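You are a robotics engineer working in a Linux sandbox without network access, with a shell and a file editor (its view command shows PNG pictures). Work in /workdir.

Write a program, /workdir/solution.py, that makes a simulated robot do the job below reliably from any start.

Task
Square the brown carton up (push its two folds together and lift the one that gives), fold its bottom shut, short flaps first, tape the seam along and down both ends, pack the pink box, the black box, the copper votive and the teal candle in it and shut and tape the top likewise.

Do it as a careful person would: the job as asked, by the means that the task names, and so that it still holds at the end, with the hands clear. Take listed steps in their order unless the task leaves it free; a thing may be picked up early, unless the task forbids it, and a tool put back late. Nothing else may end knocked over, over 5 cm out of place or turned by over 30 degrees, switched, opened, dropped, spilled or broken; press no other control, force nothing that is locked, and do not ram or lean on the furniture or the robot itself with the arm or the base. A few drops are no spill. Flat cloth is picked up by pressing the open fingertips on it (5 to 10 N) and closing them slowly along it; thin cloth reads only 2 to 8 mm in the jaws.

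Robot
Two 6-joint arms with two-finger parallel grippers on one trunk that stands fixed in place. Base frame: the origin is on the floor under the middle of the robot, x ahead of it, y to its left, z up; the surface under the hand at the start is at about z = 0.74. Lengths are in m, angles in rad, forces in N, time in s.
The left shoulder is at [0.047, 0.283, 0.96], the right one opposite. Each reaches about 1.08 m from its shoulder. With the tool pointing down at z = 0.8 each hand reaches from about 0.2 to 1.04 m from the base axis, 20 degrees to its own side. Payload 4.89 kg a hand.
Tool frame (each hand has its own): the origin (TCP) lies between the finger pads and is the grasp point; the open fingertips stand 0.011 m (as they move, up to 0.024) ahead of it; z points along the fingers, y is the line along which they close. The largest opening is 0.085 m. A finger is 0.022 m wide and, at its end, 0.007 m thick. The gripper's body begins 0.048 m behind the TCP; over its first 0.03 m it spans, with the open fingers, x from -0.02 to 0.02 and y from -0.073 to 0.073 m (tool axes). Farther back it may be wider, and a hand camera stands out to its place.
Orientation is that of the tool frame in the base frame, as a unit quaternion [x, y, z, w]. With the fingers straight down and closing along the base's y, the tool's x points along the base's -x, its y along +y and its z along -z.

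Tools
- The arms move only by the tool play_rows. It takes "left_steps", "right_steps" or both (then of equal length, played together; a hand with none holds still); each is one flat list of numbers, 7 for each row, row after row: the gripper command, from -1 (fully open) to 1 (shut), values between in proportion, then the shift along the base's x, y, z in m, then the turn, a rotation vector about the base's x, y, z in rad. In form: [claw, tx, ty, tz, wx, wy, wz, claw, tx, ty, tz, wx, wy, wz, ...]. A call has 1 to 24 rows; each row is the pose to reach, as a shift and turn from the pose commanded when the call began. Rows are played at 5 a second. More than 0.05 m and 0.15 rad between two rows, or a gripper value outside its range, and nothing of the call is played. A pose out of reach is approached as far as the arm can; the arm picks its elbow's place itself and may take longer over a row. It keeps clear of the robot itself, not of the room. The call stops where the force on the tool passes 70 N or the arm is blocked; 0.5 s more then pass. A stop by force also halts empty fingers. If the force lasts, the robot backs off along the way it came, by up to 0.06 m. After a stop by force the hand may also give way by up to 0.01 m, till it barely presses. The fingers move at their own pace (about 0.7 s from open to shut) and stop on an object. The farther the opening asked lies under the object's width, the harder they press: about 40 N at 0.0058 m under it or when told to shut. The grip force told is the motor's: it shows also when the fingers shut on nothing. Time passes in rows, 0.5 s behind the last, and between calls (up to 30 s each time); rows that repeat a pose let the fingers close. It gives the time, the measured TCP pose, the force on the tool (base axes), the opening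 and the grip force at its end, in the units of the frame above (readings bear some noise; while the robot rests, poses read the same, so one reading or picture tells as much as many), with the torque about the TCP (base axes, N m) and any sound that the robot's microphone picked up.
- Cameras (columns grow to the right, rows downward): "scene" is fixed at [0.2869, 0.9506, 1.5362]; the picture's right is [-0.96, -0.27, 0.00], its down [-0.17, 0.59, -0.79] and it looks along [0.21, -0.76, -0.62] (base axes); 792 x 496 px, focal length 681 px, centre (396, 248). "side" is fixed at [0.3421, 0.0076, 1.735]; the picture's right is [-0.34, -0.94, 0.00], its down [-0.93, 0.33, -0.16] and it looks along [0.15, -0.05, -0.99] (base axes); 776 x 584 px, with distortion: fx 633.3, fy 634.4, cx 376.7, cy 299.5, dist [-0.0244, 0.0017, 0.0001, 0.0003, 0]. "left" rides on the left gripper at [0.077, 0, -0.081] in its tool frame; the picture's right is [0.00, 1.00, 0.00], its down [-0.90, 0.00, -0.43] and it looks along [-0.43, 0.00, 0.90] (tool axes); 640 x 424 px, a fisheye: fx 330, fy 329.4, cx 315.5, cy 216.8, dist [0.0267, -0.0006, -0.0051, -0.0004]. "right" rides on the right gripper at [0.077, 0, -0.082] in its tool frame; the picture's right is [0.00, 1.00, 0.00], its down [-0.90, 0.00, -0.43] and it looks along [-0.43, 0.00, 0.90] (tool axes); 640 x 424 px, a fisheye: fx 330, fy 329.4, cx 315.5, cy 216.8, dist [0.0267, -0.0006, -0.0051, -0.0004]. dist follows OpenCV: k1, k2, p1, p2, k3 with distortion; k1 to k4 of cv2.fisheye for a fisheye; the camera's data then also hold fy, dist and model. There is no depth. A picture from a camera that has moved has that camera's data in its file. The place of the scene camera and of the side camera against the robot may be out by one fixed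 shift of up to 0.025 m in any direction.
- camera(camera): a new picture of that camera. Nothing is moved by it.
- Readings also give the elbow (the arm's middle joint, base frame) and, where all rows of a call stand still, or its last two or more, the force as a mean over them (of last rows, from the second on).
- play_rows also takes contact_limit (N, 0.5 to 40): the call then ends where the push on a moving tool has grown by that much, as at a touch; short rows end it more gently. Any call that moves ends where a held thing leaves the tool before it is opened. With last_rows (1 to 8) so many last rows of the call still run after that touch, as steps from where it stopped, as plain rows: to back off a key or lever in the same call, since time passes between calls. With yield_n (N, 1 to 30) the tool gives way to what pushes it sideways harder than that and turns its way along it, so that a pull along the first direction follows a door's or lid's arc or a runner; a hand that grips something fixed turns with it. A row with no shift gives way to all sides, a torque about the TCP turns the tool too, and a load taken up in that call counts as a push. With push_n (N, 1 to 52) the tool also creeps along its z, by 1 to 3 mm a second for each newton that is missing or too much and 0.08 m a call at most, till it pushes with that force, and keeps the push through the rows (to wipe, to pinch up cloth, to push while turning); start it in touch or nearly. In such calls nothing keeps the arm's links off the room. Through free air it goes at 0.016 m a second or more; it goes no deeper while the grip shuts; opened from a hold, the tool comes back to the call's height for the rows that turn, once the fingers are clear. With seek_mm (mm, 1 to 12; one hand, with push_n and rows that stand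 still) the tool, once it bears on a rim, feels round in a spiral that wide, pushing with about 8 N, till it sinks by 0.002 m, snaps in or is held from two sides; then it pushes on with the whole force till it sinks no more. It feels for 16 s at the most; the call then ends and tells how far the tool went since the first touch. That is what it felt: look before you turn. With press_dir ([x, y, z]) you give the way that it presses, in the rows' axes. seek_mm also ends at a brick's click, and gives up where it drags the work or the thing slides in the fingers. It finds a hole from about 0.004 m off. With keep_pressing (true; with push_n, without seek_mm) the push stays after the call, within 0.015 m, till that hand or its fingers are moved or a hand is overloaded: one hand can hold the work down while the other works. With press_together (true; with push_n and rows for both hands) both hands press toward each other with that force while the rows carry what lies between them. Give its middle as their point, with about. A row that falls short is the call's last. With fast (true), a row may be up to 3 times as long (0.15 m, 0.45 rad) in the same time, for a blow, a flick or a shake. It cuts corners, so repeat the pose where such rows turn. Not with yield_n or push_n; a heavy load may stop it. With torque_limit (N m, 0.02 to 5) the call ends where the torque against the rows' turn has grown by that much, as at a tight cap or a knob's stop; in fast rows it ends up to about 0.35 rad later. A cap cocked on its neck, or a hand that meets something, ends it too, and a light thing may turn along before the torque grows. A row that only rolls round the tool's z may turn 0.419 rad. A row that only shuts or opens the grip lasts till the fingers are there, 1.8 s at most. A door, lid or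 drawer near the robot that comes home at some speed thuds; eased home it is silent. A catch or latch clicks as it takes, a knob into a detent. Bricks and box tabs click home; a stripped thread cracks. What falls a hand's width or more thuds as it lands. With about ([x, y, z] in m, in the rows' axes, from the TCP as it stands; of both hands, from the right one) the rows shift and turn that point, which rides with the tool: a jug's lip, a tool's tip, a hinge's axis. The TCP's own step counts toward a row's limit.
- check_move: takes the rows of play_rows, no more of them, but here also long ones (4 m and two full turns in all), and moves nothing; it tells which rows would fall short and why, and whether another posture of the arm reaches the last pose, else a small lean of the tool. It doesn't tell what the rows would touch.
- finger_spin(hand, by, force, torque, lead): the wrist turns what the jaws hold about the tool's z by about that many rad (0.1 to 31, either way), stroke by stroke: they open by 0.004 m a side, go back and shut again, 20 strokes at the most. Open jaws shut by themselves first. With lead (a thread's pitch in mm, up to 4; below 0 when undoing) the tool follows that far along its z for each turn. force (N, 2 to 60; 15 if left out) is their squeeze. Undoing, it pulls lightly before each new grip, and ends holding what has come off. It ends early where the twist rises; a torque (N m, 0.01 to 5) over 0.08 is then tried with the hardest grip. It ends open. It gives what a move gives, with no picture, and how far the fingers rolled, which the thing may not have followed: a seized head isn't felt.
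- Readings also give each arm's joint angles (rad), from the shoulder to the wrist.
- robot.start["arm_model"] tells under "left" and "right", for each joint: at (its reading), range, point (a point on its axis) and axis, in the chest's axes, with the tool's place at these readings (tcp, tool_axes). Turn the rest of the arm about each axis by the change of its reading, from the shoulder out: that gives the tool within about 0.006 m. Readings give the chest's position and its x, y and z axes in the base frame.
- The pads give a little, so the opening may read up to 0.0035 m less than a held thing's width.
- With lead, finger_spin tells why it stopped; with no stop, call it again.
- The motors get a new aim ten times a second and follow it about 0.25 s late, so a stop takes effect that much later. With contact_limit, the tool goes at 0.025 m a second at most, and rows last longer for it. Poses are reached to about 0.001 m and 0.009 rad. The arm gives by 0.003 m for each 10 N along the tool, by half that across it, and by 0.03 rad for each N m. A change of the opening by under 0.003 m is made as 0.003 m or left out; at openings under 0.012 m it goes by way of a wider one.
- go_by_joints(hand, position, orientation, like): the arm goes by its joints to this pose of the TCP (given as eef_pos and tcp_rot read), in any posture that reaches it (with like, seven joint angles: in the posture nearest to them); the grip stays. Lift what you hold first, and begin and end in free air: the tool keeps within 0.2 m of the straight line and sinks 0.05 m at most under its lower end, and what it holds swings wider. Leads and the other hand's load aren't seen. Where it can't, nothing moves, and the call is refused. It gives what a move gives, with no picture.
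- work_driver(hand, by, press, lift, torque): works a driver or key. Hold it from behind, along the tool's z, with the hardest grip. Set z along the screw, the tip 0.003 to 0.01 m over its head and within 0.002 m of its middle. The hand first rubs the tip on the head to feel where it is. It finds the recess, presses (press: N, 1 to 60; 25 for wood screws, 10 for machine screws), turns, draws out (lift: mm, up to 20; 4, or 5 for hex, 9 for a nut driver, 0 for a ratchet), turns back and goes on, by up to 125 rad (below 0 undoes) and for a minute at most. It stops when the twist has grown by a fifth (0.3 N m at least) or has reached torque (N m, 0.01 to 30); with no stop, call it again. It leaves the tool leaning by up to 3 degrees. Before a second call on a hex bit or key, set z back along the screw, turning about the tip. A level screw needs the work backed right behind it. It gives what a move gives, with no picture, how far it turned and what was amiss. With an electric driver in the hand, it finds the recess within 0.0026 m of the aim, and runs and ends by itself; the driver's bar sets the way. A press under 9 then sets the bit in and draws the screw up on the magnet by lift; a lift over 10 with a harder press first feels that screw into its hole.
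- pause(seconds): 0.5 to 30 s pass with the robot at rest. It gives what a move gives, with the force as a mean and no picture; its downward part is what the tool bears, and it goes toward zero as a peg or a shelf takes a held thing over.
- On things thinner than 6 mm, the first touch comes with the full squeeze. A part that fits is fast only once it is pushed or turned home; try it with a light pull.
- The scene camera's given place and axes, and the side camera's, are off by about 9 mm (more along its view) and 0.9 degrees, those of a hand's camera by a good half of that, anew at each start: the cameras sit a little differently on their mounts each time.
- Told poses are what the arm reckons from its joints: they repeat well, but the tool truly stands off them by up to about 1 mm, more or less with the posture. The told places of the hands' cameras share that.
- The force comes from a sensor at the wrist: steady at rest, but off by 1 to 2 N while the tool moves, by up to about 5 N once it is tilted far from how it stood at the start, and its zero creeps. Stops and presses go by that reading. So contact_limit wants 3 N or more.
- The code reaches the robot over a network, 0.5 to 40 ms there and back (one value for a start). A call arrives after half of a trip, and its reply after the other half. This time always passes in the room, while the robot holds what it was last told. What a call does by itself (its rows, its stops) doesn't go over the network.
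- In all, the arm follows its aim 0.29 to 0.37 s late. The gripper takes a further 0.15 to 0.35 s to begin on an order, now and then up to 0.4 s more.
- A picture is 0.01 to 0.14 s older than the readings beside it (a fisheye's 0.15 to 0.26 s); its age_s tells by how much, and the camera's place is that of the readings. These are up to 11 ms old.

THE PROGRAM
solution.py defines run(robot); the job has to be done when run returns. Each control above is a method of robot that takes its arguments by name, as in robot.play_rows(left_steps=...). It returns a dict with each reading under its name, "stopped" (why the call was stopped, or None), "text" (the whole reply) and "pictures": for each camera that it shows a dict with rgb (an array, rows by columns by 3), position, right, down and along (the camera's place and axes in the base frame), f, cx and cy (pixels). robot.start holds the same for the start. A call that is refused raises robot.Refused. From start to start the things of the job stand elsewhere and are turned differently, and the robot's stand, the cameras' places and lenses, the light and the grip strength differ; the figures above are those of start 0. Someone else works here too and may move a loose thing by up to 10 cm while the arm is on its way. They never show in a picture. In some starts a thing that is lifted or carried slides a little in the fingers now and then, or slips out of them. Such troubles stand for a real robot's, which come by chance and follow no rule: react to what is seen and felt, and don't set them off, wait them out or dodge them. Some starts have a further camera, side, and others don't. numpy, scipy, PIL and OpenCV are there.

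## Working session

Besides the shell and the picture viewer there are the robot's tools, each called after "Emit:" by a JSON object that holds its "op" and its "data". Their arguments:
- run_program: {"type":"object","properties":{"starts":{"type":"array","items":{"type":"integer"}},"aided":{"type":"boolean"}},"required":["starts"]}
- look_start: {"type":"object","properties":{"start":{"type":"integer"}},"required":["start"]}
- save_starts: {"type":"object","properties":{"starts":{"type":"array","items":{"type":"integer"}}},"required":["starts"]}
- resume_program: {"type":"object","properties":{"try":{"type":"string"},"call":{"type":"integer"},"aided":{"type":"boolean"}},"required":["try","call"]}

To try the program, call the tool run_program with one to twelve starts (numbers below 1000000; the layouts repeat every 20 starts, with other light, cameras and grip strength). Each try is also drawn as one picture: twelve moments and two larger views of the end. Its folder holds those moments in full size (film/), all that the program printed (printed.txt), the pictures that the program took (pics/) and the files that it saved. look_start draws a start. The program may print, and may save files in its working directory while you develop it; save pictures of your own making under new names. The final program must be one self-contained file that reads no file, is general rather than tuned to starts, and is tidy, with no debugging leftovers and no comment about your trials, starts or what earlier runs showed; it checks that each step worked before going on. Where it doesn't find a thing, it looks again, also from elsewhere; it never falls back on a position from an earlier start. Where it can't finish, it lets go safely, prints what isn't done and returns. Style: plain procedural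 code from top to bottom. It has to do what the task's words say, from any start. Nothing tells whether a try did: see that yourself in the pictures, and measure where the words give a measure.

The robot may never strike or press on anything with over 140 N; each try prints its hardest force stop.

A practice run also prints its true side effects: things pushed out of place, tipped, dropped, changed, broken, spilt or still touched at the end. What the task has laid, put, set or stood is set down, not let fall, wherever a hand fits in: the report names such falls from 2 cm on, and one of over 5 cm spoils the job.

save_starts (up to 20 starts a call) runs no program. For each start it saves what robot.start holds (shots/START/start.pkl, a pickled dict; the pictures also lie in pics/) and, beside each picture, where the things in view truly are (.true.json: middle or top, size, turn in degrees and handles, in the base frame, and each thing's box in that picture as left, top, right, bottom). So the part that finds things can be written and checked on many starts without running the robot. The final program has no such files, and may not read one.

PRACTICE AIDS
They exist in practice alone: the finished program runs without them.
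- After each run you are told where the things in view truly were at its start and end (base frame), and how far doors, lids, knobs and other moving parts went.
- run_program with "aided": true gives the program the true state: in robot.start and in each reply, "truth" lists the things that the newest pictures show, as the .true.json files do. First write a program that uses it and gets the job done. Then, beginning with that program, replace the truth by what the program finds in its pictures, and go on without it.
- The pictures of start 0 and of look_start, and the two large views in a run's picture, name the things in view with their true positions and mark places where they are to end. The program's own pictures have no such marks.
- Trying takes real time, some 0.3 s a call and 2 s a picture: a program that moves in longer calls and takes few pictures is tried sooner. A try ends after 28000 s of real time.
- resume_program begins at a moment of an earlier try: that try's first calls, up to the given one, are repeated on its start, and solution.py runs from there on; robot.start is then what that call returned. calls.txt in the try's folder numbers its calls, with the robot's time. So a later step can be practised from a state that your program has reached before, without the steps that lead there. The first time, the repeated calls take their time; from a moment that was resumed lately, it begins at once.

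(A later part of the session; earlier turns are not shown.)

```bash
cd /workdir && ls && wc -l src/*.py && ./ev 061 | head -80
```

```text
__pycache__
a_cm.py
a_cm2.py
a_cm3.py
a_cm4.py
a_cm5.py
b_c.py
b_f.py
cam.py
dev.py
e1.py
e2.py
e3.py
e_cm.py
e_cm2.py
e_d.py
e_g.py
e_t.py
e_w.py
e_w2.py
e_walls.py
e_x.py
e_y.py
e_z.py
ed.py
ed1.py
ev
flaps.py
gf.py
gun.py
kin.py
last.py
lay.py
leaf.py
lg
lib.py
mk
mont.py
mv.py
mv2.py
off.py
par
pics
plan_pic.py
pp2.py
pp3.py
rect.py
rect2.py
rect3.py
rect4.py
rect5.py
rg.py
runs
shots
sl.py
solution.py
src
start0
sub.py
summ.py
t1.py
t10.py
t11.py
t2.py
t3.py
t3b.py
t3c.py
t4.py
t5.py
t6.py
t7.py
t8.py
t9.py
t_b.py
t_c.py
t_c2.py
t_g.py
t_h.py
t_s.py
t_u.py
t_v.py
tl
v
w1.py
w2.py
  196 src/p0_base.py
  200 src/p1_arm.py
  110 src/p2_see.py
  248 src/p3_fit.py
  170 src/p4_moves.py
  208 src/p5_find.py
  274 src/p6_plan.py
  550 src/p7_job.py
   40 src/p9_run.py
   79 src/x_dev.py
 2075 total
200 {4: 1, 9: 1} 
203 {4: 1, 9: 1} 520 s7 set down 0.005; 622 s7 set down 0.005
205 {4: 1, 9: 1} 314 s4 tape heard 0 0 False; 608 s7 LEFT; 608 s7 THUD
207 {4: 1, 9: 1} 
208 {4: 1, 9: 1} 93 s1 LEFT; 103 s1 LEFT; 668 s9 tape heard 0 0 False
209 {4: 1, 9: 1} 87 s1 set down 0.004; 590 s7 set down 0.004
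211 {4: 1, 9: 1} 94 s1 set down 0.005; 570 s7 LEFT; 570 s7 THUD
213 {4: 1, 9: 1} 480 s7 set down 0.004
216 {4: 1, 9: 1} 53 s1 set down 0.004
218 {4: 2, 9: 1} 
```

```bash
cd /workdir && cat src/p0_base.py src/p1_arm.py
```

```text
"""Set up a flat carton, tape its bottom, pack four goods in it and tape its top, with two arms."""
import itertools

import cv2
import numpy as np
from scipy.ndimage import uniform_filter
from scipy.optimize import least_squares
from scipy.spatial import ConvexHull
from scipy.spatial.transform import Rotation

X, Y, Z = np.eye(3)
HANDS = ('left', 'right')
SIDE = {'left': 1, 'right': -1}
WIDE = 0.085
TABLE = 0.74

# What the program knows: the last readings, what it has commanded, and where things are.
W = {}


class Stuck(Exception):
    """A step did not work and cannot be made good."""


# ---------------------------------------------------------------- poses

inv = np.linalg.inv
norm = np.linalg.norm


def vec(*values):
    return np.array(values[0] if len(values) == 1 else values, float)


def unit(v):
    return vec(v) / np.maximum(norm(v, axis=-1, keepdims=True), 1e-12)


def sin(degrees):
    return np.sin(np.radians(degrees))


def cos(degrees):
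    return np.cos(np.radians(degrees))


def pose(place, axes=np.eye(3)):
    T = np.eye(4)
    T[:3, :3], T[:3, 3] = axes, place
    return T


def shift(*way):
    return pose(vec(*way))


def up(height):
    return shift(0, 0, height)


def turn(axis, degrees, point=(0, 0, 0)):
    R = Rotation.from_rotvec(unit(axis) * np.radians(degrees)).as_matrix()
    return pose(vec(point) - R @ vec(point), R)


def flat_pose(x, y, yaw):
    """A frame on the table top."""
    return shift(x, y, TABLE) @ turn(Z, yaw)


def heading(T):
    return np.degrees(np.arctan2(T[1, 0], T[0, 0]))


def wrap(degrees, period=360):
    return (degrees + period / 2) % period - period / 2


def apply(T, points):
    return vec(points) @ T[:3, :3].T + T[:3, 3]


def tool(place, z, x):
    z = unit(z)
    x = unit(x - z * (x @ z))
    return pose(place, np.c_[x, np.cross(z, x), z])


def tip_ahead(opening):
    """How far the fingertips stand ahead of the TCP."""
    return np.sqrt(0.057 ** 2 - (opening / 2 - 0.005) ** 2) - 0.0325


def tip(place, z, x, opening=0.0):
    """The tool pose that has the middle between the fingertips at this place."""
    return tool(vec(place) - unit(z) * tip_ahead(opening), z, x)


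def lean(degrees, toward):
    """The way the fingers point when the hand leans over from the vertical."""
    return -Z * cos(degrees) - unit(toward) * sin(degrees)


def between(T0, T1):
    return T1[:3, 3] - T0[:3, 3], Rotation.from_matrix(T1[:3, :3] @ T0[:3, :3].T).as_rotvec()


def blend(T0, T1, share):
    way, spin = between(T0, T1)
    return pose(T0[:3, 3] + share * way, Rotation.from_rotvec(share * spin).as_matrix() @ T0[:3, :3])


# ---------------------------------------------------------------- talking to the robot

def note(reply, settle=()):
    """Keep the readings; for the hands in settle, further moves count from where they truly are."""
    if 'left_eef_pos' in reply:
        W['reply'] = {key: value for key, value in reply.items() if key != 'pictures'}
        for hand in HANDS:
            W['at'][hand] = pose(reply[hand + '_eef_pos'], Rotation.from_quat(reply[hand + '_tcp_rot']).as_matrix())
            if hand in settle:
                W['aim'][hand] = W['at'][hand]


def force(hand):
    return vec(W['reply'][hand + '_contact_force'])


def opening(hand):
    return W['reply'][hand + '_opening']


def grip_force(hand):
    return W['reply'][hand + '_finger_force']


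def gripping(hand):
    return grip_force(hand) > 2 and opening(hand) > 0.0008


def heard(sound):
    return ' '.join(W['heard']).count(sound)


def play(rows, **options):
    """Play one pose a row for each hand given. Returns why the robot stopped, or None."""
    total = len(next(iter(rows.values())))
    done = 0
    while done < total:
        count = int(np.ceil((total - done) / np.ceil((total - done) / 24)))
        steps = {}
        for hand, poses in rows.items():
            claw = float(np.clip(1 - 2 * W['grip'][hand] / WIDE, -1, 1))
            steps[hand + '_steps'] = [float(value) for T in poses[done:done + count]
                                      for value in (claw, *np.concatenate(between(W['aim'][hand], T)))]
        reply = W['robot'].play_rows(**steps, **options)
        done += count
        W['aim'].update({hand: poses[done - 1] for hand, poses in rows.items()})
        stop = reply['stopped'] or ('out of reach' if 'hand out of reach' in reply['text'] else None)
        note(reply, HANDS if reply['stopped'] else rows if stop else ())
        W['heard'] += [line for line in reply['text'].split('\n') if line.startswith('heard')]
        for hand in W['load']:
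            W['lost'] = W['at'][hand] if gripping(hand) or stop else W['lost']
        if stop and 'held thing left' in stop and all(gripping(hand) for hand in W['load'] if hand in stop.split(':')[0]):
            row = done - count + int(stop.split()[3]) - 1
            return move(**{hand: poses[row:] for hand, poses in rows.items()}, step=0.049, **options)
        if stop:
            return stop
    return None


def move(left=None, right=None, step=0.04, hold=0, **options):
    """Go straight from pose to pose, both hands in step. Returns why the robot stopped, or None."""
    paths = {hand: [path] if np.ndim(path) == 2 else list(path)
             for hand, path in zip(HANDS, (left, right)) if path is not None}
    length = max(map(len, paths.values()))
    paths = {hand: [W['aim'][hand]] + path + path[-1:] * (length - len(path)) for hand, path in paths.items()}
    rows = {hand: [] for hand in paths}
    for i in range(length):
        legs = [between(path[i], path[i + 1]) for path in paths.values()]
        count = int(max(max(norm(way) / step, norm(spin) / 0.145) for way, spin in legs) - 1e-6) + 1
        for hand, path in paths.items():
            rows[hand] += [blend(path[i], path[i + 1], (k + 1) / count) for k in range(count)]
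    return play({hand: poses + poses[-1:] * hold for hand, poses in rows.items()}, **options)


def must(stop, doing):
    if stop:
        raise Stuck('%s: %s' % (doing, stop))


def grip(hold=3, **openings):
    W['grip'].update(openings)
    return move(**{hand: W['aim'][hand] for hand in openings}, hold=hold)


# ---------------------------------------------------------------- the arms and the room they need

UPPER_ARM, FOREARM, WRIST_OFFSET, WRIST_LINK, HAND_LENGTH = 0.425, 0.392, 0.134, 0.1, 0.242


def skeleton(hand, q):
    """The tool poses, and balls round the arm's links, for joint angles q[..., 6]."""
    side, base = SIDE[hand], W['base'][hand]
    pan, shoulder, elbow, wrist, swivel, roll = np.moveaxis(q, -1, 0)[..., None]
    out = np.cos(pan) * X - side * np.sin(pan) * Y
    inward = -np.sin(pan) * X - side * np.cos(pan) * Y
    upper, fore, back = (np.sin(a) * out + np.cos(a) * Z for a in (shoulder, shoulder + elbow, shoulder + elbow - wrist))
    link = side * np.cross(back, inward)
    z = np.cos(swivel) * inward - np.sin(swivel) * back
    x = side * np.sin(roll) * np.cross(z, link) - np.cos(roll) * link
    p_elbow = base + UPPER_ARM * upper
    p_wrist = p_elbow + FOREARM * fore
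    p_link = p_wrist + WRIST_OFFSET * inward
    p_hand = p_link + WRIST_LINK * link
    T = np.zeros(q.shape[:-1] + (4, 4))
    T[..., :3, :], T[..., 3, 3] = np.stack([x, np.cross(z, x), z, p_hand + HAND_LENGTH * z], -1), 1
    balls = [base + 0.138 * inward + k * UPPER_ARM * upper for k in np.linspace(0, 1, 7)]
    balls += [p_elbow + 0.07 * inward, p_elbow + 0.01 * inward]
    balls += [p_elbow + 0.007 * inward + k * FOREARM * fore for k in np.linspace(1 / 7, 1, 7)]
    balls += [p_wrist - 0.02 * inward, p_wrist + 0.06 * inward, p_link - 0.02 * link, p_link + 0.04 * link]
    balls += [p_hand + k * z for k in (-0.02, 0.03, 0.08)]
    return T, np.stack(balls, -2)


ARM_RADII = vec([0.088, 0.08, 0.08, 0.085, 0.09, 0.095, 0.104, 0.062, 0.06] + [0.044] * 7 + [0.046] * 4 + [0.046, 0.043, 0.043])


def solve_joints(hand, T):
    """Joint angles for tool poses T[..., 4, 4], with the elbow up; nan where the arm is too short."""
    side = SIDE[hand]
    x, z = T[..., :3, 0], T[..., :3, 2]
    d = T[..., :3, 3] - HAND_LENGTH * z - W['base'][hand]
    with np.errstate(invalid='ignore'):
        radius = np.sqrt(d[..., 0] ** 2 + d[..., 1] ** 2 - WRIST_OFFSET ** 2)
        pan = -side * np.arctan2(d[..., 1], d[..., 0]) - np.arctan2(WRIST_OFFSET, radius)
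        out = np.cos(pan)[..., None] * X - side * np.sin(pan)[..., None] * Y
        inward = -np.sin(pan)[..., None] * X - side * np.cos(pan)[..., None] * Y
        swivel = np.arccos(np.sum(z * inward, -1))
        pitch = np.arctan2(-np.sum(z * out, -1), -z[..., 2])
        link = np.cos(pitch)[..., None] * out - np.sin(pitch)[..., None] * Z
        a, b = radius - WRIST_LINK * np.cos(pitch), d[..., 2] + WRIST_LINK * np.sin(pitch)
        elbow = np.arccos((a * a + b * b - UPPER_ARM ** 2 - FOREARM ** 2) / (2 * UPPER_ARM * FOREARM))
    shoulder = np.arctan2(a, b) - np.arctan2(FOREARM * np.sin(elbow), UPPER_ARM + FOREARM * np.cos(elbow))
    roll = np.arctan2(side * np.sum(x * np.cross(z, link), -1), -np.sum(x * link, -1))
    return np.stack([pan, shoulder, elbow, shoulder + elbow - pitch, swivel, roll], -1)


def hand_balls(gap):
    """Balls (x, y, z, radius) round the gripper and its camera, in the tool frame."""
    end, half = tip_ahead(gap), gap / 2
    finger = [(x, half + 0.0035, end - 0.004, 0.005) for x in (-0.007, 0.007)]
    finger += [(x, half + 0.007, end - 0.018, 0.009) for x in (-0.004, 0.004)]
    joint, knuckle = vec(0, half + 0.019, end - 0.059, 0.014), vec(0, 0.049 + min(gap / 7, 0.008), -0.07 - 0.28 * gap, 0.014)
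    finger += [(0, half + 0.007, end - 0.036, 0.013), (0, half / 2 + 0.012, -0.055, 0.02), joint, (joint + knuckle) / 2, knuckle]
    body = [(0, 0, -0.085, 0.034), (0, 0, -0.12, 0.04), (-0.032, 0, -0.105, 0.027), (0.075, 0, -0.097, 0.027), (0.045, 0, -0.108, 0.024)]
    return vec(body + finger + [(x, -y, z, r) for x, y, z, r in finger])


def block(T, size):
    """An obstacle, as the six planes of a box that stands on the origin of frame T."""
    normals = np.r_[T[:3, :3].T, -T[:3, :3].T]
    reach = vec(size[0] / 2, size[1] / 2, size[2], size[0] / 2, size[1] / 2, 0)
    return np.c_[normals, -normals @ T[:3, 3] - reach]


def ball_gap(balls, obstacles):
    """How far balls[..., n, 4] stay from the nearest obstacle."""
    gap = np.full(balls.shape[:-2], np.inf)
    for planes in obstacles:
        outside = (balls[..., :3] @ planes[:, :3].T + planes[:, 3]).max(-1)
        gap = np.minimum(gap, (outside - balls[..., 3]).min(-1))
    return gap


def pair_gap(a, b):
    squares = (np.sum(a[..., :3] ** 2, -1)[..., :, None] + np.sum(b[..., :3] ** 2, -1)[..., None, :]
               - 2 * a[..., :3] @ np.swapaxes(b[..., :3], -1, -2))
    return (np.sqrt(np.abs(squares)) - a[..., :, None, 3] - b[..., None, :, 3]).min((-1, -2))


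def carried(T, balls):
    """Balls that ride with the poses T[..., 4, 4]."""
    centres = balls[:, :3] @ np.swapaxes(T[..., :3, :3], -1, -2) + T[..., None, :3, 3]
    return np.concatenate([centres, np.broadcast_to(balls[:, 3:], centres.shape[:-1] + (1,))], -1)


def arm_balls(hand, q, gap, load=None):
    T, centres = skeleton(hand, q)
    arm = np.concatenate([centres, np.broadcast_to(ARM_RADII[:, None], centres.shape[:-1] + (1,))], -1)
    return np.concatenate([arm, carried(T, hand_balls(gap) if load is None else np.r_[hand_balls(gap), load])], -2)


def arm_room(hand, q, balls, obstacles):
    """The least room that an arm has to obstacles, to itself, to its joints' limits and to a wrist right over the shoulder."""
    low, high = W['limits'][hand]
    bend = q[..., 1] + q[..., 2]
    radius = UPPER_ARM * np.sin(q[..., 1]) + FOREARM * np.sin(bend) + WRIST_LINK * np.cos(bend - q[..., 3])
    slack = np.minimum(np.minimum(q - low, high - q).min(-1) * 0.3, radius - 0.1)
    own = np.minimum(pair_gap(balls[..., :5, :], balls[..., 18:, :]), pair_gap(balls[..., 9:17, :], balls[..., 23:, :]) + 0.015)
    table = (balls[..., 2] - balls[..., 3]).min(-1) - TABLE + 0.025
    return np.nan_to_num(np.min([slack, own, table, ball_gap(balls, obstacles)], 0), nan=-1)


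def room(q, obstacles, gaps, loads=None, only=None):
    """The least room that the arms (or only one of them) have at joint angles q[hand][..., 6]."""
    balls = {hand: arm_balls(hand, q[hand], gaps[hand], (loads or {}).get(hand)) for hand in q}
    least = [arm_room(hand, q[hand], balls[hand], obstacles) for hand in q if only in (None, hand)]
    if len(q) == 2:
        least.append(np.nan_to_num(pair_gap(balls['left'], balls['right']), nan=-1))
    return np.min(np.broadcast_arrays(*least), 0)


def obstacles(*but):
    return [planes for name, planes in W['blocks'].items() if name not in but]


def joint_route(start, goal, blocks, gaps, moving):
    """Corner points (12 angles each) of a short way between two postures that keeps clear of everything."""
    only = None if moving.all() else HANDS[int(moving[6])]

    def judge(corners):
        share = np.linspace(0, 1, 15)[:, None]
        q = (corners[:, :-1, None] * (1 - share) + corners[:, 1:, None] * share).reshape(len(corners), -1, 12)
        free = room({'left': q[..., :6], 'right': q[..., 6:]}, blocks, gaps, W['load'], only)
        near = np.minimum(free[:, :1] + 0.05 * np.abs(q - start).max(-1), free[:, -1:] + 0.05 * np.abs(q - goal).max(-1))
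        lack = np.maximum(np.minimum(0.04, near - 0.003) - free, 0).max(1)
        return np.abs(np.diff(corners, axis=1)).max(-1).sum(-1) + 150 * lack, lack

    best = np.linspace(start, goal, 4)
    cost, lack = (value[0] for value in judge(best[None]))
    dice = np.random.default_rng(0)
    spread = moving * np.tile([0.3, 0.25, 0.25, 0.35, 0.35, 0.4], 2)
    for attempt in range(16):
        if lack < (0.002 if attempt < 4 else 0.012):
            break
        corners = np.repeat(best[None], 60, 0)
        if attempt % 4 == 0:
            share = np.repeat(np.sort(dice.choice([0, 0.3, 0.7, 1], (60, 2, 2)), 1), 6, 2)
            corners[:, 1:3] = start + share * (goal - start)
            corners[:, 1:3, [1, 7]] -= moving[[1, 7]] * dice.uniform(0, 0.4, (60, 1, 2))
        corners[:, 1:3] += dice.normal(size=(60, 2, 12)) * spread * dice.uniform(0, 1, (60, 1, 1)) ** 2
        costs, lacks = judge(corners)
        if costs.min() < cost:
            best, cost, lack = corners[costs.argmin()], costs.min(), lacks[costs.argmin()]
    if lack > 0.028:
        raise Stuck('no free way for the arms')
    return best


def travel(left=None, right=None, but=(), **openings):
    """Take the hands through free air to these poses, round whatever stands in the way."""
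    goals = {hand: T for hand, T in zip(HANDS, (left, right)) if T is not None}
    gaps = {hand: max(opening(hand), openings.get(hand + '_gap', 0)) for hand in HANDS}
    W['grip'].update({key[:-4]: value for key, value in openings.items()})
    for _ in range(3):
        start = np.concatenate([solve_joints(hand, W['aim'][hand]) for hand in HANDS])
        goal = np.concatenate([solve_joints(hand, goals.get(hand, W['aim'][hand])) for hand in HANDS])
        if np.isnan(goal + start).any():
            raise Stuck('a pose is out of reach')
        moving = np.abs(goal - start).reshape(2, 6).max(1) > 0.01
        corners = joint_route(start, goal, obstacles(*but), gaps, np.repeat(moving, 6)) if moving.any() else [start, goal]
        fine = np.concatenate([np.linspace(a, b, 80) for a, b in zip(corners, corners[1:])])
        poses = {hand: skeleton(hand, fine[:, 6 * i:6 * i + 6])[0] for i, hand in enumerate(HANDS) if hand in goals}
        effort = [np.abs(np.diff(fine, axis=0)).max(1) / 0.16]
        for T in poses.values():
            effort.append(norm(np.diff(T[:, :3, 3], axis=0), axis=1) / 0.042)
            effort.append(norm(np.diff(T[:, :3, :3], axis=0), axis=(1, 2)) / np.sqrt(2) / 0.125)
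        spent = np.r_[0, np.cumsum(np.max(effort, 0))]
        picks = np.searchsorted(spent, np.linspace(0, spent[-1], int(spent[-1]) + 2)[1:-1])
        stop = move(**{hand: [*T[picks], goals[hand]] for hand, T in poses.items()}, step=0.049, hold=2)
        if not stop:
            note(W['reply'], goals)
            return
        if 'held thing left' in stop:
            break
    must(stop, 'on the way')


def start_up(robot):
    W.update(robot=robot, at={}, aim={}, grip={}, load={}, heard=[], lost=np.eye(4), base={}, limits={}, mount={}, askew={}, things={})
    note(robot.start, HANDS)
    for hand in HANDS:
        model = robot.start['arm_model'][hand]
        W['grip'][hand] = opening(hand)
        W['base'][hand] = vec(robot.start['chest position']) + model['point'][0]
        W['mount'][hand] = inv(W['at'][hand]) @ camera_pose(robot.start['pictures'][hand])
        W['askew'][hand] = np.eye(4)
        W['limits'][hand] = np.delete(model['range'], 2, 0).T
        W['limits'][hand][:, 4] = np.radians([12, 168])
        W['limits'][hand][0, 1:3] = np.radians([-55, 15])
        W['limits'][hand][1, 2] = np.radians(160.5)
    W['blocks'] = {'bench': block(up(0.7), (0.35, 1.3, 0.1)), 'mast': block(shift(-0.08, 0, 0.7), (0.01, 0.01, 1.2)),
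                   'head': block(shift(-0.02, 0, 1.49), (0.16, 0.18, 0.17))}
```

```bash
cd /workdir && cat src/p2_see.py src/p3_fit.py
```

```text
# ---------------------------------------------------------------- the hand cameras

def camera_pose(picture):
    axes = np.c_[picture['right'], picture['down'], picture['along']]
    return pose(picture['position'], Rotation.from_matrix(axes).as_matrix())


def viewpoint(hand, eye, target, toward):
    """The tool pose from which the hand's camera looks at target, with its picture's foot toward that side."""
    along = unit(vec(target) - eye)
    down = unit(toward - along * (toward @ along))
    return pose(eye, np.c_[np.cross(down, along), down, along]) @ inv(W['mount'][hand])


def fisheye(view, angle):
    return angle * np.polyval([*view['dist'][::-1], 1], angle * angle)


def project(view, points):
    local = apply(inv(view['told'] @ W['askew'][view['hand']]), points)
    radius = np.hypot(local[..., 0], local[..., 1]) + 1e-9
    scale = fisheye(view, np.minimum(np.arctan2(radius, local[..., 2]), 1.5)) / radius
    return local[..., :2] * scale[..., None] * view['focal'] + view['centre']


def rays(view, pixels):
    """The directions of these pixels in the camera's own frame."""
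    offset = (pixels - view['centre']) / view['focal']
    radius = norm(offset, axis=-1, keepdims=True) + 1e-9
    angle = np.interp(radius, fisheye(view, np.linspace(0, 1.5, 400)), np.linspace(0, 1.5, 400))
    return np.concatenate([offset / radius * np.sin(angle), np.cos(angle)], -1)


def sample(image, pixels):
    """The image's values at these pixels; nan outside it."""
    rows = pixels.reshape(-1, pixels.shape[-2], 2).astype(np.float32)
    values = [cv2.remap(image, rows[i:i + 30000], None, cv2.INTER_LINEAR, borderValue=[np.nan] * 4)
              for i in range(0, len(rows), 30000)]
    return np.concatenate(values).reshape(pixels.shape[:-1] + image.shape[2:])


def make_view(hand, picture):
    """A picture with its colours balanced on the grey table, and nan where the robot is in the way."""
    view = {'hand': hand, 'told': camera_pose(picture), 'dist': picture['dist'], 'raw': picture['rgb'],
            'focal': vec(picture['f'], picture['fy']), 'centre': vec(picture['cx'], picture['cy'])}
    hidden = (cv2.blur(picture['rgb'].max(2), (5, 5)) < 3).astype(np.uint8)
    for other in HANDS:
        for ball in arm_balls(other, solve_joints(other, W['at'][other]), opening(other)):
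            local = apply(inv(view['told']), ball[:3])
            if local[2] > max(ball[3], 0.2 * norm(local)):
                size = 1.15 * np.arcsin(ball[3] / norm(local)) * picture['f'] + 14
                cv2.circle(hidden, project(view, ball[:3]).astype(int), int(size), 1, -1)
    colours = cv2.GaussianBlur(picture['rgb'].astype(np.float32), (0, 0), 0.6) + 1
    colours[hidden > 0] = np.nan
    seen = colours[::3, ::3].reshape(-1, 3)
    seen = seen[(seen[:, 1] > 70) & (seen.max(1) < 235)]
    tints = np.log(seen / seen[:, 1:2])
    tint = np.zeros(3)
    for width in (0.2, 0.12, 0.08, 0.05):
        near = norm(tints - tint, axis=1) < width
        tint = np.median(tints[near], 0) if near.sum() > 200 else tint
    level = np.median(seen[near, 1]) if near.sum() > 200 else 140
    view['colours'] = (colours / np.exp(tint) / level).astype(np.float32)
    return view


def look(hand):
    reply = W['robot'].camera(camera=hand)
    note(reply)
    return make_view(hand, reply['pictures'][hand])


def calibrate(views):
    """Find how each camera truly sits on its hand, from spots that several pictures show."""
    sift = cv2.SIFT_create(1500, contrastThreshold=0.02, enable_precise_upscale=True)
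    spots = []
    for view in views:
        points, codes = sift.detectAndCompute(cv2.cvtColor(view['raw'], cv2.COLOR_RGB2GRAY),
                                              np.isfinite(view['colours'][..., 0]).astype(np.uint8))
        spots.append((rays(view, vec([point.pt for point in points])), codes))
    pairs = []
    for i, j in itertools.combinations(range(len(views)), 2):
        found = [(a.queryIdx, a.trainIdx) for a, b in cv2.BFMatcher().knnMatch(spots[i][1], spots[j][1], k=2)
                 if a.distance < 0.75 * b.distance]
        if found:
            first, second = np.transpose(found)
            pairs.append((i, j, spots[i][0][first], spots[j][0][second]))

    def askew(values):
        return {hand: pose(v[:3], Rotation.from_rotvec(v[3:]).as_matrix()) for hand, v in zip(HANDS, values.reshape(2, 6))}

    def misses(values):
        mounts = askew(values)
        frames = [view['told'] @ mounts[view['hand']] for view in views]
        out = []
        for i, j, a, b in pairs:
            a, b, line = a @ frames[i][:3, :3].T, b @ frames[j][:3, :3].T, unit(frames[j][:3, 3] - frames[i][:3, 3])
            across = np.cross(a, line)
            out.append(np.sum(across * b, 1) / np.hypot(norm(across, axis=1), norm(np.cross(b, line), axis=1)))
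        return np.concatenate(out) * 330

    values = np.zeros(12)
    for scale in (4, 1.5, 0.5):
        good = np.abs(misses(values)) < 4 * scale
        values = least_squares(lambda v: np.r_[misses(v)[good], v * np.tile(np.repeat([60, 30], 3), 2)], values,
                               loss='cauchy', f_scale=scale, x_scale=0.01).x
    W['askew'] = askew(values)
    return good.sum()


# ---------------------------------------------------------------- finding things by their outlines

def ramp(value, low, high):
    return np.clip((value - low) / (high - low), 0, 1)


def printed(light):
    """How much fine bright print there is about each pixel."""
    light = np.nan_to_num(light)
    return cv2.blur(cv2.morphologyEx(light, cv2.MORPH_TOPHAT, np.ones((5, 5))), (11, 11))


# How much a pixel looks like each kind of thing, from its log red/green, log blue/green and log brightness.
TONES = {
    'card': lambda r, b, l: ramp((r - b) * (1 + 2 * ramp(l, 0.3, 0.6)), 0.08, 0.38) * ramp(-b - 0.5 * r, -0.06, 0.03),
    'red': lambda r, b, l: ramp(r + 0.6 * b, 0.1, 0.55) * ramp(b, 0.3, 0.1),
    'pink': lambda r, b, l: ramp(r + b, 0.03, 0.13) * ramp(b, -0.03, 0.02) * ramp(l, -0.6, -0.3),
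    'teal': lambda r, b, l: ramp(-r, 0.08, 0.38) * ramp(b, 0.2, 0.1),
    'black': lambda r, b, l: np.maximum(ramp(-l, 0.15, 0.65), ramp(printed(l), 0.03, 0.1)) * ramp(np.abs(r + b / 2), 0.15, 0.07),
    'copper': lambda r, b, l: ramp(r, 0.05, 0.25) * ramp(r + b, -0.04, 0.06) * ramp(b, 0.03, -0.02) * ramp(r, 0.8, 0.65),
    'grey': lambda r, b, l: ramp(np.hypot(r, b), 0.2, 0.08) * ramp(l, -0.7, -0.35),
    'paper': lambda r, b, l: ramp(l, 0.0, 0.25) * ramp(np.abs(r - b), 0.33, 0.22),
    'any': lambda r, b, l: np.dstack([2.5 * r, 2.5 * b, l]),
}


def tone(view, kind):
    if kind not in view:
        red, green, blue = np.moveaxis(np.log(view['colours']), -1, 0)
        view[kind] = TONES[kind](red - green, blue - green, green).astype(np.float32)
    return view[kind]


def contrast(inner, outer, kind):
    return np.tanh(2 * norm(inner - outer, axis=-1)) if kind == 'any' else inner - outer


def rectangle(x0, x1, y0, y1, z):
    return vec((x0, y0, z), (x1, y0, z), (x1, y1, z), (x0, y1, z))


def disc(x, y, radius, z):
    angles = np.arange(0, 360, 15)
    return np.c_[x + radius * cos(angles), y + radius * sin(angles), np.full(24, z)]


def prism(top, depth):
    """The faces of a solid that reaches this far down from its top face."""
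    return [top] + [vec(a, b, b - depth * Z, a - depth * Z) for a, b in zip(top, np.roll(top, -1, 0))]


def outline(faces):
    """Points along the faces' edges, as weights on the faces' corners; and for each its edge's way and outward way."""
    corners = np.concatenate(faces)
    spacing = np.ptp(corners, axis=0).max() / 24
    weights, ways, outs, first = [], [], [], 0
    for face in faces:
        for i, (a, b) in enumerate(zip(face, np.roll(face, -1, 0))):
            count, way, radial = int(norm(b - a) / spacing) + 1, unit(b - a), a - face.mean(0)
            row = np.zeros((count, len(corners)))
            row[:, first + (i + 1) % len(face)] = (np.arange(count) + 0.5) / count
            row[:, first + i] = 1 - row.sum(1)
            weights.append(row)
            ways += [way] * count
            outs += [unit(radial - way * (radial @ way))] * count
        first += len(face)
    return np.concatenate(weights), vec(ways), vec(outs)


def silhouette(view, faces):
    filled = np.zeros(view['raw'].shape[:2], np.uint8)
    for face in faces:
        border = np.linspace(face, np.roll(face, -1, 0), 6, axis=1).reshape(-1, 3)
        cv2.fillPoly(filled, [np.round(project(view, border) * 16).astype(np.int32)], 1, shift=4)
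    return filled


def cover(views, faces):
    """The views without what these faces fill."""
    return [dict({key: value for key, value in view.items() if key not in TONES},
                 colours=np.where(silhouette(view, faces)[..., None], np.float32('nan'), view['colours'])) for view in views]


def rim(view, faces, points, ways, outs):
    """The points' pixels and outward normals, and which of them lie on the solid's silhouette."""
    pixels = project(view, points)
    normals = unit(project(view, points + 0.001 * ways) - pixels)[:, ::-1] * [1, -1]
    normals *= np.sign(np.sum(normals * (project(view, points + 0.001 * outs) - pixels), 1))[:, None]
    beyond = sample(silhouette(view, faces).astype(np.float32), pixels[:, None] + normals[:, None] * [[2.5], [4.5]])
    return pixels, normals, beyond.max(1) < 0.5


def grid(x, y, half_x, half_y, step):
    """Points on the table's plane round x, y."""
    xs, ys = (middle + step * np.arange(-round(half / step), round(half / step) + 1) for middle, half in ((x, half_x), (y, half_y)))
    return np.stack(np.meshgrid(xs, ys, [TABLE]), -1).reshape(-1, 3)


def search(faces, kind, views, places, yaws, inset, near=None):
    """The x, y and yaw at which the shape is most plainly of its kind inside and not outside, and its score.

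    A solid is judged by the silhouette that it shows at the pose near; flat faces need no such pose."""
    weights, ways, outs = outline(faces)
    points = weights @ np.concatenate(faces)
    places = places[:, None]
    picks = [np.arange(len(points)) for _ in views]
    if near is not None:
        placed = [apply(near, face) for face in faces]
        picks = [np.flatnonzero(rim(view, placed, apply(near, points), ways @ near[:3, :3].T, outs @ near[:3, :3].T)[2]) for view in views]

    def score(origins, axes, most):
        total, count, seen = np.zeros((3, len(origins)))
        for view, pick in zip(views, picks):
            pick = pick[np.linspace(0, len(pick) - 1, min(most, len(pick))).astype(int)]
            if len(pick):
                inner, outer = (sample(tone(view, kind), project(view, origins + (points + s * inset * outs)[pick] @ axes)) for s in (-1, 1))
                steps = contrast(inner, outer, kind)
                total += np.nansum(steps, 1)
                count += np.isfinite(steps).sum(1) + 0.1 * len(pick)
                seen = np.maximum(seen, np.isfinite(steps).mean(1))
        return total / np.maximum(count, 1), 0.2 + 0.8 * seen

    turns = np.stack([turn(Z, yaw)[:3, :3].T for yaw in yaws])
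    rough = np.stack([np.multiply(*score(places, axes, 12)) for axes in turns])
    which_yaw, which_place = np.unravel_index(np.argsort(-rough, axis=None)[:400], rough.shape)
    fine, weight = score(places[which_place], turns[which_yaw], 100)
    best = np.argmax(fine * weight)
    return vec(*places[which_place[best], 0, :2], yaws[which_yaw[best]]), fine[best]


def fit(shape, kind, views, start, trust=(), reaches=(10, 6, 3, 3), frame=flat_pose):
    """Move a shape (x, y, yaw, then the shape's own values, each known to about trust) onto its edges in the views.

    Returns the values, and the share of its visible outline that then lies on an edge."""
    def faces_at(values):
        return [apply(frame(*values[:3]), face) for face in shape(*values[3:])]

    values = vec(start)
    scale = vec(0.05, 0.05, 30, *trust)
    for reach in reaches:
        faces = faces_at(values)
        weights, ways, outs = outline(faces)
        offsets = np.arange(-reach - 1.5, reach + 1.6, 0.5)
        middles, edges, visible = offsets[3:-3], [], 0
        for view in views:
            pixels, normals, outside = rim(view, faces, weights @ np.concatenate(faces), ways, outs)
            across = pixels[:, None] + offsets[:, None] * normals[:, None]
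            profile = sample(tone(view, kind), across)
            drop = contrast(profile[:, :-6], profile[:, 6:], kind)
            if kind == 'any':
                outside |= weights[:, :len(faces[0])].any(1)
            elif kind == 'card' and reach < 7:
                colours = sample(tone(view, 'any'), across)
                drop = np.maximum(drop, profile[:, :-6] * contrast(colours[:, :-6], colours[:, 6:], 'any'))
            outside &= np.isfinite(drop).all(1)
            drop = np.nan_to_num(drop).clip(0)
            peak = middles[(drop * (1 - 0.4 * np.abs(middles) / reach)).argmax(1)]
            drop = drop ** 2 * (np.abs(middles - peak[:, None]) < 2.1)
            found = pixels + normals * (drop @ middles / (drop.sum(1) + 1e-9))[:, None]
            good = outside & (drop.max(1) > 0.06)
            edges.append((view, weights[good], found[good], normals[good]))
            visible += outside.sum()

        def misses(trial):
            corners = np.concatenate(faces_at(trial))
            return np.concatenate([np.sum((project(view, w @ corners) - found) * normals, 1) for view, w, found, normals in edges]
                                  + [(trial - start) / scale])

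        values = least_squares(misses, values, x_scale=scale, loss='cauchy', f_scale=reach / 4, max_nfev=12).x
    return values, (np.abs(misses(values)[:-len(values)]) < 1.8).sum() / (visible + 5)


# ---------------------------------------------------------------- the things

# Half the carton's length and width between its walls' middles, the flaps' length, and the height of the
# long flaps' hinges when it stands on its open top flaps and when it stands on its shut bottom.
LONG, SHORT, FLAP, BOTTOM_UP, UPRIGHT = 0.107, 0.082, 0.081, 0.182, 0.105
LYING = pose((0.1315, 0, 0.0837), np.c_[Y, -Z, -X])

# name: (tone, length (0 if round), width, height)
GOODS = {'pink box': ('pink', 0.09, 0.048, 0.046), 'black box': ('black', 0.08, 0.045, 0.034),
         'copper votive': ('copper', 0, 0.05, 0.062), 'teal candle': ('teal', 0, 0.048, 0.066)}


def flat_shape():
    return (prism(rectangle(-0.1315, 0.1315, -0.182, 0.022, 0.012), 0.009) + prism(rectangle(-0.1315, 0.1315, 0, 0.182, 0.0035), 0.0035)
            + [rectangle(-0.128, 0.128, 0.02, 0.182, 0.009), rectangle(-0.05, 0.05, -0.186, 0.186, 0.008)])


def carton_shape(hinge, shear, *bends):
    """The set-up carton with its upper flaps (far, left, near, right) bent inward by so many degrees."""
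    skew = np.eye(3)
    skew[1, 0] = np.tan(np.radians(shear))
    faces = []
    for out, bend in zip((X, Y, -X, -Y), bends):
        along = np.cross(Z, out)
        half, width, top = (LONG, SHORT, hinge - 0.0035) if out[0] else (SHORT, LONG, hinge)
        crease, way = out * (half + 0.001) + top * Z, FLAP * (Z * cos(bend) - out * sin(bend))
        faces.append(vec([crease + s * (width + 0.001) * along - z * Z for s, z in ((-1, 0), (1, 0), (1, top), (-1, top))]) @ skew)
        faces.append(vec([crease + s * (width - 0.005) * along + k * way for s, k in ((-1, 0), (1, 0), (1, 1), (-1, 1))]) @ skew)
    return faces


def good_shape(name):
    _, length, width, height = GOODS[name]
    if length:
        return prism(rectangle(-length / 2, length / 2, -width / 2, width / 2, height), height)
    return prism(disc(0, 0, width / 2, height), 0.01)


def gun_shape():
    return [disc(0.037, 0.0095, 0.0385, 0.054)] + prism(rectangle(-0.1535, -0.027, -0.029, -0.007, 0.041), 0.024)


def leaflet_shape():
    return [vec((-0.0965, -0.21, 0.002), (0.0965, -0.21, 0.265), (0.0965, 0.21, 0.265), (-0.0965, 0.21, 0.002))]


def table_shape():
    return [rectangle(0, 0.6, 0, 0.9, 0)]


def hull(T, points):
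    """An obstacle, as the planes round these points of frame T."""
    return np.unique(ConvexHull(apply(T, points)).equations.round(6), axis=0)


def place_thing(name, T):
    """Note where a thing is, and the room that it takes."""
    if name in GOODS and not GOODS[name][1]:
        T = pose(T[:3, 3])
    W['things'][name] = T
    if name in GOODS:
        top = good_shape(name)[0] if GOODS[name][1] else disc(0, 0, GOODS[name][2] * 0.53, GOODS[name][3])[::3]
        W['blocks'][name] = hull(T, np.r_[top, top * (1, 1, 0)])
    elif name == 'gun':
        rim = (-0.155, -0.031), (-0.155, -0.005), (0.02, 0.066), (0.06, 0.066), (0.1, 0.03), (0.158, -0.04), (0.15, -0.067)
        W['blocks'][name] = hull(T, [(x, y, z) for x, y in rim for z in (0, 0.058)])
    elif name == 'leaflet':
        W['blocks'][name] = hull(T, np.r_[rectangle(-0.1, 0.1, -0.212, 0.212, 0), rectangle(0.09, 0.1, -0.212, 0.212, 0.268)])
    elif name == 'table':
        W['blocks']['lamp beside it'] = block(T @ shift(0.455, -0.28, -0.7), (0.065, 0.365, 1.015))
        W['blocks']['wall behind it'] = block(T @ shift(0.735, 0.3, -0.7), (0.2, 2, 2))
        W['blocks']['its far end'] = hull(T, np.r_[rectangle(0, 0.6, 0.86, 1.7, 0), rectangle(0, 0.6, 1.15, 1.7, 0.35)])
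    elif name == 'flat':
        W['blocks']['carton'] = block(T, (0.263, 0.372, 0.013))
```

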